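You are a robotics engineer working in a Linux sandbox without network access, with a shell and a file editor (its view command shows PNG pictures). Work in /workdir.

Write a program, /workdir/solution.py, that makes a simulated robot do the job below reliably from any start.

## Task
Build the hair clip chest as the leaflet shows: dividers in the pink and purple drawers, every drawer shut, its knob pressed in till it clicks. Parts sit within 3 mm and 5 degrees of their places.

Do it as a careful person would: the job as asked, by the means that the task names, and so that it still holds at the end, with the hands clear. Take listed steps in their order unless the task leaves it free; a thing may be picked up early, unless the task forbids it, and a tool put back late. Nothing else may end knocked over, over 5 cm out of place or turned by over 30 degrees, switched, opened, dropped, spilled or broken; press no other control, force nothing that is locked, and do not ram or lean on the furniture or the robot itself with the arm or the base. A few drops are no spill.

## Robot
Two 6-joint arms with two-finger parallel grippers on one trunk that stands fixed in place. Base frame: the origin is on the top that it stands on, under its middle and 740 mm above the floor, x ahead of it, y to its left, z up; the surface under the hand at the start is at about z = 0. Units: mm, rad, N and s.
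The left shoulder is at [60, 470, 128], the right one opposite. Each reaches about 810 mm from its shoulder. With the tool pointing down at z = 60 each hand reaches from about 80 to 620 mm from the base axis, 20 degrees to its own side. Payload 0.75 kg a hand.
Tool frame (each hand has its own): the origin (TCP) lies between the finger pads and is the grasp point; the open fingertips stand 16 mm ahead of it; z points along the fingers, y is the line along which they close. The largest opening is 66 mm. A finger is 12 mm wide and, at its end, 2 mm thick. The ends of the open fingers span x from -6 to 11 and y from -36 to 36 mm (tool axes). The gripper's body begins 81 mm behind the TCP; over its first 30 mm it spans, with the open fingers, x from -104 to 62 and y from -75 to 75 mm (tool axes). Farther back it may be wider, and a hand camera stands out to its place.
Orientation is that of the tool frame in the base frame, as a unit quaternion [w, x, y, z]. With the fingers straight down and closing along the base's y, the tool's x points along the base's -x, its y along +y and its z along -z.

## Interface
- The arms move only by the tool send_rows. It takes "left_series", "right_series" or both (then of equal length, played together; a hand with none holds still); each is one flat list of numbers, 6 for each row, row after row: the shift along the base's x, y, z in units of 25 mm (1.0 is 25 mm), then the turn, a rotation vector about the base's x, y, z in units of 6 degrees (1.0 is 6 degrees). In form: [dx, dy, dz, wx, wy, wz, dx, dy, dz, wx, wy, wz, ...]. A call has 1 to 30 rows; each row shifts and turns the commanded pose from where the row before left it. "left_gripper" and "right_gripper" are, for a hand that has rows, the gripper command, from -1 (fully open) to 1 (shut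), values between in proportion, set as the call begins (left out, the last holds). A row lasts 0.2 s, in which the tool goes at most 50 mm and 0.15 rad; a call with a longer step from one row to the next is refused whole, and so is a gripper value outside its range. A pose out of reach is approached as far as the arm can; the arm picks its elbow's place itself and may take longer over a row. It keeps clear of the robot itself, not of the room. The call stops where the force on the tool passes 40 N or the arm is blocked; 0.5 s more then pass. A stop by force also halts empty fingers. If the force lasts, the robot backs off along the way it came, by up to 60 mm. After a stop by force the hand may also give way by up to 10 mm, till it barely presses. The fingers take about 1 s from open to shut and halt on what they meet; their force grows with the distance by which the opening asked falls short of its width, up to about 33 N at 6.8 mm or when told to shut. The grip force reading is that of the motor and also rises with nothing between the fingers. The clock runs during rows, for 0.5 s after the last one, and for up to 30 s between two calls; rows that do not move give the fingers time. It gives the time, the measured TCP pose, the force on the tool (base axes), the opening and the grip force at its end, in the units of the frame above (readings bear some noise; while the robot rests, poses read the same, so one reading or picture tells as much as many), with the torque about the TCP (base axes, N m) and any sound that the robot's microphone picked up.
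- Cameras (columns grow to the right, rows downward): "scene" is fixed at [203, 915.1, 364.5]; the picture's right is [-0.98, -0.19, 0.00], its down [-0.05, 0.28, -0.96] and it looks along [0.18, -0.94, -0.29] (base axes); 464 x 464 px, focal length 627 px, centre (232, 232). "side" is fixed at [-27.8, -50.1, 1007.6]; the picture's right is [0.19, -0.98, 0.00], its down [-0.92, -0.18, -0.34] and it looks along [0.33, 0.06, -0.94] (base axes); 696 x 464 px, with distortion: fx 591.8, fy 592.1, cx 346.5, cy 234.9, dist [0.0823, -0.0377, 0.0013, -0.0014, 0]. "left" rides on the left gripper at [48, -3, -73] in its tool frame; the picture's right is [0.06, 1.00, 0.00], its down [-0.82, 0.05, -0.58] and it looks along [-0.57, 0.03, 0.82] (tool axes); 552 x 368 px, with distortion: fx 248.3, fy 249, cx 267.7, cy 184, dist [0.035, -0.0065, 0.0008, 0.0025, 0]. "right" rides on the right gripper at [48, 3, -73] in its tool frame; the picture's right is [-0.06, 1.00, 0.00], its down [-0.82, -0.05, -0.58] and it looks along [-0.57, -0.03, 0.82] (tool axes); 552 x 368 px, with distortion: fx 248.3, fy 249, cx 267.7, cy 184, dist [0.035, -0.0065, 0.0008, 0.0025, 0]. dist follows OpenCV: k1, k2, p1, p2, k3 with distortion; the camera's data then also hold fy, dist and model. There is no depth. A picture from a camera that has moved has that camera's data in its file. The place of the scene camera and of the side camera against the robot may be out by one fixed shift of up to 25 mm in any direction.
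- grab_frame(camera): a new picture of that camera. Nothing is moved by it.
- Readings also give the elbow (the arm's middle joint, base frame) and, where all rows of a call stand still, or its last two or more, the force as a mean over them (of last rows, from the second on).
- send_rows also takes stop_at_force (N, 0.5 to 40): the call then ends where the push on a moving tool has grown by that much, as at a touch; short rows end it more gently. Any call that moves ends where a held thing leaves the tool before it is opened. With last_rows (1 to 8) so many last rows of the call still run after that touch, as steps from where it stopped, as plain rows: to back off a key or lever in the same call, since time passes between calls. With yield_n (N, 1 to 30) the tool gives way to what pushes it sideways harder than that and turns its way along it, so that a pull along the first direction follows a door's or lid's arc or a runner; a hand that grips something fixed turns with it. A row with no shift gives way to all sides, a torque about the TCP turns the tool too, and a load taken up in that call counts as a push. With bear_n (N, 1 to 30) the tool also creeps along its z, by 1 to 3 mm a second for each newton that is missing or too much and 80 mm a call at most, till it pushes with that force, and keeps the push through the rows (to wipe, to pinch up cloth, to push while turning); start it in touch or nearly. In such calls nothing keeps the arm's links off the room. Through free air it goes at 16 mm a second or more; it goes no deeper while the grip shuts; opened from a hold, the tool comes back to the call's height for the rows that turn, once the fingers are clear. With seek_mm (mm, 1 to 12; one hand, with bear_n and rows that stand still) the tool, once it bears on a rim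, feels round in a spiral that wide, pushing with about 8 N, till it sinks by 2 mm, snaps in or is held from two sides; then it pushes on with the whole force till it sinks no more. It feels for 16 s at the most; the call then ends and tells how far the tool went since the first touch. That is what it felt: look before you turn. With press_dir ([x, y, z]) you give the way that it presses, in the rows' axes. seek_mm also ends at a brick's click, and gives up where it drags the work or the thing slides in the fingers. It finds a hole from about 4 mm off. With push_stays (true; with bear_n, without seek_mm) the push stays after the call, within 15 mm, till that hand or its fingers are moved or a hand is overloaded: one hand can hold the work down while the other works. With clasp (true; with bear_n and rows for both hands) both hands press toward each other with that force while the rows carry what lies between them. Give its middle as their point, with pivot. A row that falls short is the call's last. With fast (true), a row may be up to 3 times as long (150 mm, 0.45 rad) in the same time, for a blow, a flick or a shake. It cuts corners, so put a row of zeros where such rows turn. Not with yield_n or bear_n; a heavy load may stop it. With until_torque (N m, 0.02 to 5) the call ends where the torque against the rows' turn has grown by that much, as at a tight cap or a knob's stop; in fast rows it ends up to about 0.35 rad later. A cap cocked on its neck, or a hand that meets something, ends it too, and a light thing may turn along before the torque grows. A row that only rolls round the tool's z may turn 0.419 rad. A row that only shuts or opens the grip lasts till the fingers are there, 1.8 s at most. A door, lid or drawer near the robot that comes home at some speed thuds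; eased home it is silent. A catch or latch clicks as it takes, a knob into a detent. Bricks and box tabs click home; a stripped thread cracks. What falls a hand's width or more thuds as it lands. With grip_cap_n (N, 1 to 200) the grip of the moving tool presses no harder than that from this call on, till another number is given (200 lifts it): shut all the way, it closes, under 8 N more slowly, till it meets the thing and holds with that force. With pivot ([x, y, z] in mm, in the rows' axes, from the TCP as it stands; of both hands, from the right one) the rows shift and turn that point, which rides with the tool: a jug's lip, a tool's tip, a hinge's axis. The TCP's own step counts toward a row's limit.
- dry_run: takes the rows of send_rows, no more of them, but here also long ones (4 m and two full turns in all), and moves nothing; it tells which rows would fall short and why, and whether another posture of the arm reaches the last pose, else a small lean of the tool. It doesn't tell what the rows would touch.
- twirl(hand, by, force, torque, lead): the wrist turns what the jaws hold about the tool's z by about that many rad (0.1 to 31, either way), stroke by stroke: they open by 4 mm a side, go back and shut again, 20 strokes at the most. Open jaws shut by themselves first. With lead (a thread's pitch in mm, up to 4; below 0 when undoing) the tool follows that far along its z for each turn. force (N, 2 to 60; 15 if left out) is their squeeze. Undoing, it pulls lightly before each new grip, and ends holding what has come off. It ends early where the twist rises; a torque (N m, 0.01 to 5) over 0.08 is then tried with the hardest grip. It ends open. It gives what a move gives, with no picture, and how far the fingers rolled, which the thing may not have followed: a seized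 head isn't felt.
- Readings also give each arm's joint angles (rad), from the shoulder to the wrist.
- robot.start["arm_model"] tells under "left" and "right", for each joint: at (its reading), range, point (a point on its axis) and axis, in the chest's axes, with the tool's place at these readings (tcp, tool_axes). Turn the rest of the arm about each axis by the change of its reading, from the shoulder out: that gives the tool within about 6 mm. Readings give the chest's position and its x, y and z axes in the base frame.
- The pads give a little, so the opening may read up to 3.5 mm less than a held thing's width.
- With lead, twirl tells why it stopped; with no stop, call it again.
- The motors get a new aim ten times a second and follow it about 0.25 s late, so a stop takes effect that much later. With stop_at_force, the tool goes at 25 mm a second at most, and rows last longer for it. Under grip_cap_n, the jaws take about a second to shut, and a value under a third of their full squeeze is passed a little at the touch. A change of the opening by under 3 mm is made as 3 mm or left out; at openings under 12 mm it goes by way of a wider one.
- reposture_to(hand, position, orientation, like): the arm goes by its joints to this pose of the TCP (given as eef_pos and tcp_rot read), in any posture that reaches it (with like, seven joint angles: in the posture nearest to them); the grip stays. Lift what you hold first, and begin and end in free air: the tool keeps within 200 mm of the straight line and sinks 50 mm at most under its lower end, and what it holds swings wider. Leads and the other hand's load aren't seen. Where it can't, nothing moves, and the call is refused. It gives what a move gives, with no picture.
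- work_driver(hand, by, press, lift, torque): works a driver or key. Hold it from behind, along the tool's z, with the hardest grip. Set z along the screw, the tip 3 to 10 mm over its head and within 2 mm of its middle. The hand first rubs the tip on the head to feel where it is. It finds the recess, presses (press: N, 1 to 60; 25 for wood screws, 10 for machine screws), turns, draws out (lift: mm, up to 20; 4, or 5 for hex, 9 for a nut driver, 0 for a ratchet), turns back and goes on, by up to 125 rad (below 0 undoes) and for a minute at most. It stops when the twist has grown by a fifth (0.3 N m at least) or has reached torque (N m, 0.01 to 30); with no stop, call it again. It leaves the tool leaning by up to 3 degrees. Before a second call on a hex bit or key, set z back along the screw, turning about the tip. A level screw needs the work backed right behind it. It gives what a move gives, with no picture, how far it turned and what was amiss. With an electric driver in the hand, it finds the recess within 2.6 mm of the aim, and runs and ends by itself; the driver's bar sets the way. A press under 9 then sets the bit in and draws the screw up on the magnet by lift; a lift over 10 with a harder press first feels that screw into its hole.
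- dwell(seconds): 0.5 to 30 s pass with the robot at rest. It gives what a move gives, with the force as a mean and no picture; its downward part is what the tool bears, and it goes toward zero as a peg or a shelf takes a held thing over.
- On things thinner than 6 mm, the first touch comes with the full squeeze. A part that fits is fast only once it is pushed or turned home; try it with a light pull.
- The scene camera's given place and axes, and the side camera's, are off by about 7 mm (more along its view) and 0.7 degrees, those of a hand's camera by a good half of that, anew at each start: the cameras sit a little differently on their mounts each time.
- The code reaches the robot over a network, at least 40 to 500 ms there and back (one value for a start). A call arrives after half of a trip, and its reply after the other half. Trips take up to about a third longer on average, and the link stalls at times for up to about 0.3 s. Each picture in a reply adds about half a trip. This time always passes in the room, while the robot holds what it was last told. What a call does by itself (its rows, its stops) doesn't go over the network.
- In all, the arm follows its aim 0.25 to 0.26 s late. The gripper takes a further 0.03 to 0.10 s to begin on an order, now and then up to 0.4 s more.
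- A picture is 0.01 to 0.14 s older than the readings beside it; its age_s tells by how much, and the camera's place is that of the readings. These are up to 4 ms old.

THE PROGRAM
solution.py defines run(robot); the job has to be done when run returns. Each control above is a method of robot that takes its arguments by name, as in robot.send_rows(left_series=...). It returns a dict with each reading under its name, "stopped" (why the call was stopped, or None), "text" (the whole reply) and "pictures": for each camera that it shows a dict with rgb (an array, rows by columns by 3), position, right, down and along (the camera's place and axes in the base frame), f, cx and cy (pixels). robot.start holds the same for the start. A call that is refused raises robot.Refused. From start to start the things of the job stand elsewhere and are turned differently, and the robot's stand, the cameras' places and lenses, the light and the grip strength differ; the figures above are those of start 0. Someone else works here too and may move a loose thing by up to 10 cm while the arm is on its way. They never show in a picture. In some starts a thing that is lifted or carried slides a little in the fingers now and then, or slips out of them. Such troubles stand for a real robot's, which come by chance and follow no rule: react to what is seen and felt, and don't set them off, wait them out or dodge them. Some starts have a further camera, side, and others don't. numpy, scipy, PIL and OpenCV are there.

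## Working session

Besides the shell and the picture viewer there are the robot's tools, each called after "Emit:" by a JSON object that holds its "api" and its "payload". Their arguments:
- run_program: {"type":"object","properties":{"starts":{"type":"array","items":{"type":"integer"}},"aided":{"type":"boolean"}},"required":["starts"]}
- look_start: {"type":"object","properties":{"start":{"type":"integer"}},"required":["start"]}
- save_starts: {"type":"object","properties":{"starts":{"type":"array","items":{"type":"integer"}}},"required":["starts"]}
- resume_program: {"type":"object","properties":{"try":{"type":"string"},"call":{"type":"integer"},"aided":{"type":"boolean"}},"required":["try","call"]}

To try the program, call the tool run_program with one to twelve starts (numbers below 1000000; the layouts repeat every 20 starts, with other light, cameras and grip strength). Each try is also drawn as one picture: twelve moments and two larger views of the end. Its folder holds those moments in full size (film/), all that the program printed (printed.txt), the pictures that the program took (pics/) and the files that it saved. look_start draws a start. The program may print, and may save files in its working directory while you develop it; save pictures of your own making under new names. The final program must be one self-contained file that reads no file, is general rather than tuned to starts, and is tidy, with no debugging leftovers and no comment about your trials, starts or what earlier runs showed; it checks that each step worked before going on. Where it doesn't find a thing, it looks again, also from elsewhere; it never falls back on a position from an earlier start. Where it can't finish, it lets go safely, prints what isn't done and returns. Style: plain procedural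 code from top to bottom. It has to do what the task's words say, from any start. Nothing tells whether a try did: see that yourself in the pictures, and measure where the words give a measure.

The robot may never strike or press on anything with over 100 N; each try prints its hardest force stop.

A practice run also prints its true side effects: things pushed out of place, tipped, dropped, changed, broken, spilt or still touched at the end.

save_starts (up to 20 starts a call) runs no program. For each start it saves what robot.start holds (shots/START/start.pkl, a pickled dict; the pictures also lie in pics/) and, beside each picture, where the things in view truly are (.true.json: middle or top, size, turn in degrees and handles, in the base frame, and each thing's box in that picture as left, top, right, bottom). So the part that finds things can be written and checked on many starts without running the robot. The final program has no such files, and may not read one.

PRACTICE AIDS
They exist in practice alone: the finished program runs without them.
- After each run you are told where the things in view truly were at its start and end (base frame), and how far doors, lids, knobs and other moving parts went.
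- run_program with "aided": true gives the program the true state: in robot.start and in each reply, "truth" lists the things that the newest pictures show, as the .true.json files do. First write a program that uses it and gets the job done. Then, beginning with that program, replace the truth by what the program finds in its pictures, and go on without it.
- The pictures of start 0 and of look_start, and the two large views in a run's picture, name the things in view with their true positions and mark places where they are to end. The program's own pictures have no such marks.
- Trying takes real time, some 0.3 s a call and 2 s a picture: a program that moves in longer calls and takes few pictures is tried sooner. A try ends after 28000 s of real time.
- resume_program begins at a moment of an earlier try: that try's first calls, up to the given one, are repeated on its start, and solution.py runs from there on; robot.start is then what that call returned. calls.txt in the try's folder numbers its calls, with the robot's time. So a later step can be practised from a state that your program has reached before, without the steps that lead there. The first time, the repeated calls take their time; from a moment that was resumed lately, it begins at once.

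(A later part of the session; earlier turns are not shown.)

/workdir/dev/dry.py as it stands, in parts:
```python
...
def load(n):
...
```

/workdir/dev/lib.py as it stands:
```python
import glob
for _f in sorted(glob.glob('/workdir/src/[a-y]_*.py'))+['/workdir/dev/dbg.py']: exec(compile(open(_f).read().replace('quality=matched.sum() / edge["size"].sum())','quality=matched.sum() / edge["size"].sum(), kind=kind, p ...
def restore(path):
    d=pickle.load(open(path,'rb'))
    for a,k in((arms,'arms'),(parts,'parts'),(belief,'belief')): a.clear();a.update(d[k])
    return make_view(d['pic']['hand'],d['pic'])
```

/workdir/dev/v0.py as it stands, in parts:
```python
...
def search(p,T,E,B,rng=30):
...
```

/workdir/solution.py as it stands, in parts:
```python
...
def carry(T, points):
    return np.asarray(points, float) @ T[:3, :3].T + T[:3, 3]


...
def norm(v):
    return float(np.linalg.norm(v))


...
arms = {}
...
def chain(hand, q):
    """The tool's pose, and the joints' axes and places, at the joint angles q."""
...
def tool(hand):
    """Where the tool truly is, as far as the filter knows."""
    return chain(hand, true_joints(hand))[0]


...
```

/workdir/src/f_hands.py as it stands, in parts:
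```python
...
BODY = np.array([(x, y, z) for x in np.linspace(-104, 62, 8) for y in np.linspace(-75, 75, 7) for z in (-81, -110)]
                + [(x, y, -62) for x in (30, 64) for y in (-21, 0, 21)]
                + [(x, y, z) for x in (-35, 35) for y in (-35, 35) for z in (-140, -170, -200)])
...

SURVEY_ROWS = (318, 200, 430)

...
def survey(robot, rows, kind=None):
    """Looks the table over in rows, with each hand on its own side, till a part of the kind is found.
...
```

```bash
cd /workdir; awk '/staged drop call 488/,/done purple 2/' runs/078_start172/out.txt | grep -v -E 'settle|wipe|fr i' | sed -E 's/^(    fr d [a-z]+( [-0-9.]+){6}).*/\1/' | cut -c1-150 | head -80; sed -n '500,530p' runs/078_start172/calls.txt | tr '\n' ';'
```

```text
== staged drop call 488 []
    fr d right 0.89 0.5 1.05 0.48 1.42 0.78
    fr d right 0.68 -0.3 1.87 0.0 1.53 0.67
    fr d left 1.43 0.58 0.73 -0.23 1.76 1.36
    [495 l] knob 1 s0 q0.94 n5 chi2 [ 0.85  0.36 -0.34 -0.   -0.05  5.4 ]
    [495 l] knob 2 s0 q0.91 n6 chi1 [ 0.23  0.12 -0.21 -0.    0.    1.26]
    [495 l] knob 3 s0 q0.93 n5 chi1 [ 0.08  0.03 -0.09  0.    0.    4.84]
    [495 l] knob 4 s0 q0.90 n6 chi0 [-0.07 -0.06 -0.18  0.    0.   -3.1 ]
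    [495 l] knob 6 s0 q0.95 n5 chi0 [ 0.15 -0.11  0.07  0.    0.01  8.94]
    [495 l] knob 5 s-1 q0.91 n8 chi1 [-0.07  0.83 -3.8   6.42  0.01  0.  ]
    fr d left 1.25 0.71 0.73 0.04 1.67 1.25
    [497 l] knob 1 s0 q0.93 n5 chi1 [ 0.2   0.3  -0.4   0.   -0.01  3.07]
    [497 l] knob 5 s-1 q0.87 n10 chi1 [-0.28  1.12 -3.31 10.27  0.   -0.  ]
    fr d left 1.53 0.91 0.79 -0.59 1.63 -1.27
  rest 16.091991729463267 7.8865431150679095
    [501 l] knob 5 s0 q0.95 n15 chi3 [ 2.9  -0.07  0.89 -1.34 -0.08 -0.02]
    fr d left 1.49 0.92 0.87 -0.6 1.54 -1.23
    [504 l] knob 5 s0 q0.91 n19 chi1 [ 1.14  0.03 -0.05 -0.35 -0.01 -0.01]
    fr d left 1.46 0.93 0.92 -0.6 1.47 -1.21
    fr d left 1.46 0.93 0.92 -0.6 1.47 -1.21
  pick miss knob 5 [ 0.23  0.35 -0.93 -0.04  0.13 -0.09]
    fr d left 1.52 0.93 0.75 -0.59 1.65 -1.27
TROUBLE a pose on the way is out of reach
    fr d left 1.52 0.92 0.72 -0.59 1.68 -1.3
    fr d right 0.69 -0.29 1.84 0.0 1.57 0.67
    [515 l] knob 5 s0 q0.86 n13 chi1 [-0.07 -0.03  0.19  0.17  0.69  0.15]
TROUBLE a pose on the way is out of reach
    fr d left 1.52 0.91 0.66 -0.59 1.73 -1.33
    fr d right 0.69 -0.29 1.8 0.0 1.61 0.67
    fr d left 1.52 -0.02 2.44 -1.11 0.45 -1.42
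    fr d left 1.61 -0.1 2.49 -1.05 0.52 -1.41
    fr d left 0.71 -0.35 1.92 0.04 1.54 0.71
    fr d right 0.88 0.51 1.01 0.48 1.44 0.8
    [529 r] top s0 q0.86 n88 chi0 [-0.56 -0.59  1.   -0.    0.16  0.19]
    fr d right 0.88 0.51 1.14 0.49 1.33 0.74
  held [ 7.37  0.5   1.88  0.    0.01 -0.02]
    fr d right 0.89 0.49 1.07 0.49 1.4 0.77
    fr d right 0.68 -0.3 1.87 0.0 1.53 0.67
    fr d left 1.4 0.01 1.47 0.04 1.63 1.4
    [539 l] knob 1 s0 q0.86 n3 chi1 [-0.34 -1.29  0.69 -0.09  0.06 -1.57]
    [539 l] knob 2 s0 q0.96 n4 chi1 [ 0.57  0.52 -0.4   0.02 -0.05  1.56]
    [539 l] knob 6 s0 q0.92 n4 chi1 [-0.27 -0.03  0.47  0.07  0.01 -0.04]
    [539 l] knob 5 s-1 q0.84 n5 chi1 [ 1.17 -2.93 -0.01  0.01  0.    0.09]
    fr d left 1.33 0.03 1.78 0.04 1.31 1.34
    [541 l] knob 1 s0 q0.85 n5 chi2 [-0.44 -0.11  1.07  0.06  0.1   0.38]
    [541 l] knob 6 s0 q0.95 n5 chi1 [-0.1   0.1   0.49  0.07 -0.01  2.9 ]
    [541 l] knob 5 s-1 q0.90 n10 chi1 [-0.54 -0.5  -3.46 -7.18  0.    0.  ]
    fr d left 1.65 -0.16 2.48 -0.97 0.58 -1.47
  rest 15.47323381300851 8.38468440080095
    [545 l] knob 5 s0 q0.96 n14 chi1 [ 2.52 -0.71 -0.16  0.1  -0.09 -0.07]
    fr d left 1.58 -0.01 2.47 -1.18 0.47 -1.29
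    [548 l] knob 5 s0 q0.94 n18 chi3 [ 1.16 -0.19  0.7   0.02 -0.07 -0.09]
    fr d left 1.53 0.09 2.45 -1.34 0.43 -1.15
    fr d left 1.53 0.09 2.45 -1.34 0.43 -1.15
  pick miss knob 5 [-0.36 -0.31  0.58 -0.23 -0.27 -0.07]
    fr d left 1.64 -0.14 2.47 -0.99 0.57 -1.46
    fr d left 0.71 -0.35 1.92 0.04 1.54 0.72
    fr d right 0.88 0.51 1.01 0.48 1.44 0.8
    [559 r] top s0 q0.90 n91 chi1 [ 0.03  0.47  0.04 -0.15  0.01 -0.02]
    fr d right 0.88 0.51 1.14 0.49 1.33 0.74
  held [ 7.37  0.55  1.39  0.01  0.01 -0.01]
    fr d left 1.29 0.1 2.33 -1.23 0.56 -0.67
    fr d left 1.39 0.51 1.65 -0.91 0.75 -1.0
    [567 l] base s0 q0.74 n49 chi3 [-0.08 -1.54 -0.05  0.25 -0.07 -0.01]
    [567 l] purple 2 s0 q0.71 n16 chi7 [ 0.42 -0.23  0.23  0.06 -0.09  0.03]
    [567 l] purple 2 s3 q0.71 n16 chi6 [ 0.37 -0.28  0.23  0.   -0.1   0.06]
    [567 l] knob 5 s0 q0.67 n10 chi4 [-0.77  0.01 -1.8   0.69  1.46  0.15]
    fr d left 1.36 0.51 1.63 -0.87 0.74 -1.05
    [569 l] base s0 q0.84 n32 chi3 [-0.34  0.56  0.24  0.19 -0.23  0.17]
    [569 l] purple 2 s0 q0.72 n15 chi6 [ 0.36 -0.2   0.37  0.08 -0.12  0.06]
    [569 l] purple 2 s3 q0.74 n15 chi6 [ 0.32 -0.25  0.43  0.05 -0.19  0.07]
    [569 l] knob 5 s0 q0.71 n11 chi1 [ 0.   -0.02 -0.21  0.28  1.15  0.07]
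    fr d left 1.35 0.51 1.62 -0.84 0.73 -1.07
  before [-0.17  0.17  2.34] [ 0.12  0.07 -0.13] [0. 0. 0.]
  TEXT 577 heard: snap
  sunk [-2.75  0.22 -3.88]
  pushed 4 True
    fr d left 1.37 0.44 1.66 -0.83 0.77 -1.09
    [581 l] base s0 q0.82 n37 chi7 [-0.19  0.23  0.5   0.46 -0.06 -0.25]
    [581 l] knob 5 s0 q0.93 n15 chi1 [-0.02  0.22  0.79 -0.38 -0.14 -0.02]
500 1040.8 s grab_frame;501 1041.2 s grab_frame;502 1043.1 s send_rows;503 1045.2 s send_rows;504 1045.4 s grab_frame;505 1047.8 s send_rows;506 1049.3 s send_rows;507 1050.7 s send_rows;508 1052.0 s send_rows;509 1055.7 s send_rows;510 1057.5 s dwell;511 1059.2 s send_rows;512 1060.1 s reposture_to;513 1061.8 s send_rows;514 1062.7 s reposture_to;515 1062.9 s grab_frame;516 1064.8 s dwell;517 1066.5 s send_rows;518 1067.5 s reposture_to;519 1069.2 s send_rows;520 1070.1 s reposture_to;521 1075.6 s send_rows;522 1078.3 s send_rows;523 1079.6 s send_rows;524 1082.2 s send_rows;525 1088.9 s send_rows;526 1092.0 s send_rows;527 1094.5 s send_rows;528 1098.7 s send_rows;529 1098.8 s grab_frame;530 1101.5 s send_rows;
```

```bash
cd /workdir; python3 - <<'EOF'
import json,glob,numpy as np,cv2,re
ims=[]
fs=sorted(glob.glob('runs/078_start172/pics/*.png'),key=lambda f:int(re.search(r'(\d+)_[a-z]+.png',f).group(1)))
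print(len(fs),fs[-3:])
for f in fs[-45:]:
    try: j=json.load(open(f[:-4]+'.json'))
    except Exception as e: print(e);break
    p=np.array([85,-99,8.])-np.array(j['position']);c=[p@np.array(j[k]) for k in('right','down','along')]
    u,v=j['cx']+j['f']*c[0]/c[2],j['cy']+j['f']*c[1]/c[2]
    if 0<u<552 and -20<v<368 and len(ims)<6:
        im=cv2.imread(f);cv2.circle(im,(int(u),int(v)),22,(0,0,255));cv2.putText(im,f[-16:],(5,360),0,.6,(0,0,255),2);ims.append(im)
ims+=[ims[0]*0]*(6-len(ims))
cv2.imwrite('v/a.jpg',np.vstack([np.hstack(ims[i:i+3]) for i in (0,3)]))
EOF
```

```text
319 ['runs/078_start172/pics/1580_left.png', 'runs/078_start172/pics/1582_left.png', 'runs/078_start172/pics/1584_left.png']
```

View /workdir/v/a.jpg

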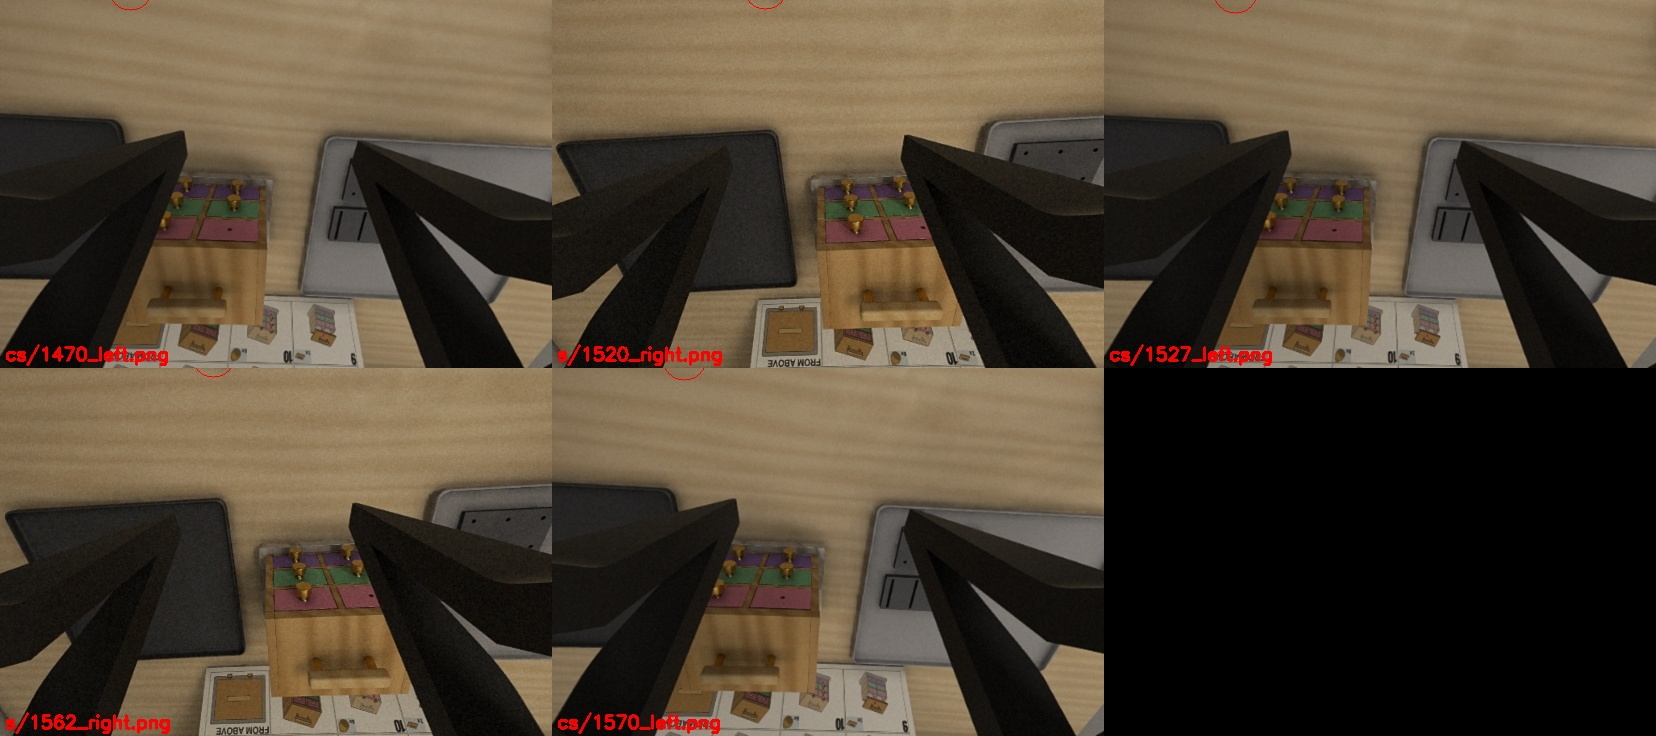

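```bash
cd /workdir; sed -i 's/^SURVEY_ROWS = (318, 200, 430)/SURVEY_ROWS = (318, 200, 430, 140)/' src/f_hands.py
cat > dev/k31.py <<'EOF'
import os,sys,re,time
os.environ['OMP_NUM_THREADS']=os.environ['OPENBLAS_NUM_THREADS']='1'
exec(open('/workdir/dev/lib.py').read())
log=note=lambda *a:None
v=restore('runs/077_start172/0778.pkl')
for a in arms.values(): a['leaning']=None
def drive(robot,hand,path,origin=None):
    P=np.vstack([carry(chain(hand,q)[0],BODY) for q in path]);E=np.array([chain(hand,q)[2][2] for q in path])
    arms[hand]['q']=path[-1];T=tool(hand)
    print(hand,T[:3,3].round(),T[:3,2],'pole %.0f minx %.0f minz %.0f elbow'%(np.linalg.norm(P[:,:2],axis=1).min(),P[:,0].min(),P[:,2].min()),E.min(0)[:2].round())
set_grip=lambda *a:None;look=lambda *a:None
survey(None,SURVEY_ROWS[1:2]);print();survey(None,SURVEY_ROWS[3:])
EOF
python3 dev/k31.py; python3 dev/final.py; cp solution.py final_079.py; rm -rf src_079; cp -r src src_079; diff final_076.py final_079.py
```

```text
left [250. 300. 230.] [-0.  0. -1.] pole 135 minx 133 minz 199 elbow [ 24. 258.]
right [ 178. -244.  200.] [ 0.06 -0.34 -0.94] pole 183 minx 87 minz 237 elbow [  38. -488.]
right [ 190. -215.  237.] [-0.17  0.   -0.98] pole 183 minx 84 minz 237 elbow [  61. -468.]
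right [190. -60. 237.] [-0.17 -0.   -0.98] pole 142 minx 138 minz 298 elbow [  61. -468.]
right [ 270. -300.  230.] [ 0.  0. -1.] pole 142 minx 138 minz 290 elbow [  36. -489.]
left [190. 370. 237.] [-0.17  0.   -0.98] pole 293 minx 137 minz 291 elbow [-35. 501.]
left [190. 215. 237.] [-0.17  0.   -0.98] pole 201 minx 137 minz 295 elbow [-35. 469.]
left [190.  60. 237.] [-0.17  0.   -0.98] pole 146 minx 138 minz 295 elbow [ 60. 340.]

left [250. 300. 230.] [-0.  0. -1.] pole 146 minx 140 minz 291 elbow [ 24. 340.]
right [ 118. -244.  200.] [ 0.06 -0.34 -0.94] pole 163 minx 26 minz 237 elbow [  36. -489.]
right [  85. -169.  227.] [ 0.07 -0.06 -1.  ] pole 100 minx -18 minz 237 elbow [  60. -471.]
right [130. -60. 237.] [-0.17  0.   -0.98] pole 73 minx -18 minz 284 elbow [  60. -458.]
right [ 270. -300.  230.] [ 0.  0. -1.] pole 83 minx 77 minz 290 elbow [  36. -489.]
left [ 68. 370. 227.] [ 0.09  0.   -1.  ] pole 243 minx -5 minz 283 elbow [  8. 501.]
left [130. 215. 237.] [-0.17  0.   -0.98] pole 163 minx -5 minz 283 elbow [ 39. 495.]
left [130.  60. 237.] [-0.17  0.   -0.98] pole 87 minx 78 minz 294 elbow [ 49. 352.]
unused top ['run']
2165 lines; longest 125
412c412
< # How each kind may rest: on the table, on a tray, in a rack, or lying.
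---
> # How each kind may rest: on the table, on a tray or in a rack; a knob also lying or on its head.
414c414
<              divider=[shift(z=5)], knob=[shift(z=6), shift(z=11) @ spin(Y, -90)])
---
>              divider=[shift(z=5)], knob=[shift(z=6), shift(z=11) @ spin(Y, -90), shift(z=23) @ spin(Y, 180)])
789a790
> racks = {}
1064a1066,1068
>     # From above, a knob on its head looks like one in the rack, so it is looked for only well away from that.
>     if kind == "knob" and rest[2, 2] < -0.9:
>         spots = spots[np.linalg.norm(spots - racks[kind], axis=1) > 130] if kind in racks else []
1083c1087
<         flips = range(0, 360, 30 if rest[2, 2] < 0.9 else 360)
---
>         flips = range(0, 360, 30 if abs(rest[2, 2]) < 0.9 else 360)
1269c1273
< SURVEY_ROWS = (318, 200, 430)
---
> SURVEY_ROWS = (318, 200, 430, 140)
1375,1376c1379,1385
< # The like for shifting a knob that lies too awkwardly for those.
< SPARE_KNOB_GRIP = (grasps((-1, 0, 14), (0,), (90, 70, 110, 52, 128)), 15, 25)
---
> # Grasps for shifting a knob that lies too awkwardly for those, and one that stands on its head.
> SPARE_KNOB_GRASPS = [(shift(-1, 0, 14) @ spin(X, askew) @ G, cost + abs(askew) / 50) for askew in (0, 35, -35)
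>                      for turn, way in ((0, 1), (180, -1))
>                      for G, cost in grasps((0, 0, 0), (turn,), way * np.array((90, 70, 110, 52, 126, 130)))]
> SPARE_KNOB_GRASPS += grasps((-3, 0, 14), (0, 10, -10), (143, 141)) + grasps((-1, 0, 14), (180,), (-143,))
> # How a lying knob may be tipped about the rim of its head, and still fall back when it is let go.
> PIN_UP = shift(7.5, 0, 19) @ spin(Y, 18) @ shift(-7.5, 0, -19)
1404a1414,1415
>     if parts[name]["racked"]:
>         racks.setdefault(parts[name]["kind"], where(name)[:3, 3])
1433,1435c1444,1446
<     racks = np.mean([part["origin"][:3, 3] for part in parts.values()
<                      if part["kind"] in ("divider", "knob") and "origin" in part], axis=0)
<     away = 17 if (goal[:3, 3] - racks) @ goal[:3, 1] > 0 else -17
---
>     middle = np.mean([part["origin"][:3, 3] for part in parts.values()
>                       if part["kind"] in ("divider", "knob") and "origin" in part], axis=0)
>     away = 17 if (goal[:3, 3] - middle) @ goal[:3, 1] > 0 else -17
1450,1451c1461,1462
<     lying = parts[name]["kind"] == "knob" and not parts[name]["racked"]
<     if lying:
---
>     fallen = parts[name]["kind"] == "knob" and not parts[name]["racked"]
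>     if fallen and where(name)[2, 2] > -0.7:
1461c1472
<     if miss > 4 and lying and goal[2, 2] < -0.9:
---
>     if miss > 4 and fallen and goal[2, 2] < -0.9:
1472c1483,1486
<     if name != "base":
---
>     # A fallen knob may lie under those in the chest, so it leaves the way that the fingers came.
>     if fallen:
>         move(robot, hand, shift(z=8) @ tool(hand), shift(z=8) @ tool(hand) @ shift(z=-55), pace=6)
>     elif name != "base":
1476,1480c1490,1492
< def spare_place(kind):
<     """A free place before the chest where a drawer can stand or a knob can lie."""
<     # A knob may roll round as it is let go, so the hand needs more room there.
<     rest = shift(-80, -35, 7.5) @ spin(Z, -6) @ spin(Y, -90) @ spin(Z, 180) if kind == "knob" else shift()
<     places = [where("base") @ shift(x, -150) @ rest for x in (0, -50, 50)]
---
> def spare_place():
>     """A free place before the chest where a drawer can stand."""
>     places = [where("base") @ shift(x, -150) for x in (0, -50, 50)]
1483a1496,1533
> def within_reach(hand, name, T):
>     """Whether the hand can work on the part at T, coming from above or along its fingers."""
>     return not cramped(T, name) and strain(hand, T, shift(z=45) @ T, T @ shift(z=-65)) < np.inf
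> 
> 
> def knob_places(name):
>     """Free places before the chest for a lying knob, with costs, the best first.
> 
>     At no cost the left hand can take it from there for its drawer, even if it has rolled round a little.
>     """
>     places = []
>     for x, y in ((-110, -175), (-180, -190), (-50, -180)):
>         spot = where("base") @ shift(x, y, 7.5)
>         if not clashes(spot[None, :3, 3], 25, name):
>             ring = [spot @ spin(Z, turn) @ spin(Y, -90) @ spin(Z, 180) for turn in range(-30, 330, 15)]
>             awkward = np.array([not any(within_reach("left", name, T @ G) for G, _ in GRIPS["knob"][0]) for T in ring])
>             costs = 2 * awkward + np.roll(awkward, 1) + np.roll(awkward, -1)
>             places += [(T @ tilt, cost) for tilt in (shift(), PIN_UP) for T, cost in zip(ring, costs)]
>     return sorted(places, key=lambda place: place[1])
> 
> 
> def knob_place(hand, name, G, places):
>     """The first of the places, with its cost, where the hand can lay the knob down with the grasp."""
>     return next(((T, cost) for T, cost in places if within_reach(hand, name, T @ G)), (parts[name].get("origin"), np.inf))
> 
> 
> def plan_knob_shift(name):
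>     """The hand and the grip that can take a knob as it rests, and lay it at the best of its free places."""
>     places = knob_places(name)
>     ways = [(knob_place(hand, name, G, places)[1], hand, G, cost) for hand in arms for G, cost in SPARE_KNOB_GRASPS]
>     for most in (0, 4):
>         for hand in arms:
>             G = choose_grasp([hand], name, [way[2:] for way in ways if way[0] <= most and way[1] == hand])[1]
>             if G is not None:
>                 return hand, (G, *GRIPS["knob"][1:])
>     return None, None
> 
> 
1498c1548
<     spot = spare_place(parts[name]["kind"])
---
>     spot = spare_place()
1531c1581
<     hand = None
---
>     hand, place = None, where(name)
1537,1539c1587
<         place = spare_place("knob")
<         hand, G = choose_grasp(arms, name, SPARE_KNOB_GRIP[0], place)
<         grip = (G, *SPARE_KNOB_GRIP[1:])
---
>         hand, grip = plan_knob_shift(name)
1548c1596
<     """Finds a part of the kind that is to go to the places, picks it up and lifts it clear, unless the hand holds one."""
---
>     """Finds a part of the kind that is to go to the places and picks it up, unless the hand holds one as it should."""
1551c1599,1601
<         if held(other) and (other != hand or not any((G == parts[held(hand)]["grasp"]).all() for G, _ in options)):
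---
>         name = held(other)
>         ready = name and other == hand and any((G == parts[name]["grasp"]).all() for G, _ in options)
>         if name and (not ready or (kind == "knob" and sight_all(robot, hand, name))):
1617,1618c1667,1670
<     place = spare_place("knob") if parts[name]["kind"] == "knob" else parts[name]["origin"]
<     goal = place @ parts[name]["grasp"]
---
>     place, G = parts[name]["origin"], parts[name]["grasp"]
>     if parts[name]["kind"] == "knob":
>         place = knob_place(hand, name, G, knob_places(name))[0]
>     goal = place @ G
2006,2007c2058,2059
<         sight_all(robot, hand, storey, drawer, name)
<         if pin_depth(name, drawer) < 1.8:
---
>         unseen = sight_all(robot, hand, storey, drawer, name)
>         if name in unseen or pin_depth(name, drawer) < 1.8:
2098c2150
<     for state in (arms, parts, belief, strays, maybe_tipped, shapes, sounds):
---
>     for state in (arms, parts, belief, strays, racks, maybe_tipped, shapes, sounds):
```

```bash
cd /workdir; sed -i 's/^SURVEY_ROWS = (318, 200, 430, 140)/SURVEY_ROWS = (318, 200, 430, 155)/; s/move(robot, hand, shift(z=8) @ tool(hand), shift(z=8) @ tool(hand)/move(robot, hand, shift(z=12) @ tool(hand), shift(z=12) @ tool(hand)/' src/f_hands.py; python3 dev/k31.py | tail -8; python3 dev/final.py; cp solution.py final_079.py; rm -rf src_079; cp -r src src_079
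```

```text
left [250. 300. 230.] [-0.  0. -1.] pole 146 minx 140 minz 291 elbow [ 24. 340.]
right [ 133. -244.  200.] [ 0.06 -0.34 -0.94] pole 166 minx 42 minz 237 elbow [  36. -489.]
right [ 145. -215.  237.] [-0.17  0.   -0.98] pole 166 minx 39 minz 237 elbow [  52. -488.]
right [145. -60. 237.] [-0.17  0.   -0.98] pole 98 minx 92 minz 297 elbow [  52. -488.]
right [ 270. -300.  230.] [ 0.  0. -1.] pole 98 minx 92 minz 290 elbow [  36. -489.]
left [ 83. 370. 227.] [ 0.09  0.   -1.  ] pole 251 minx 10 minz 283 elbow [  2. 501.]
left [145. 215. 237.] [-0.17  0.   -0.98] pole 171 minx 10 minz 283 elbow [ 30. 489.]
left [145.  60. 237.] [-0.17  0.   -0.98] pole 102 minx 93 minz 295 elbow [ 51. 350.]
unused top ['run']
2165 lines; longest 125
```

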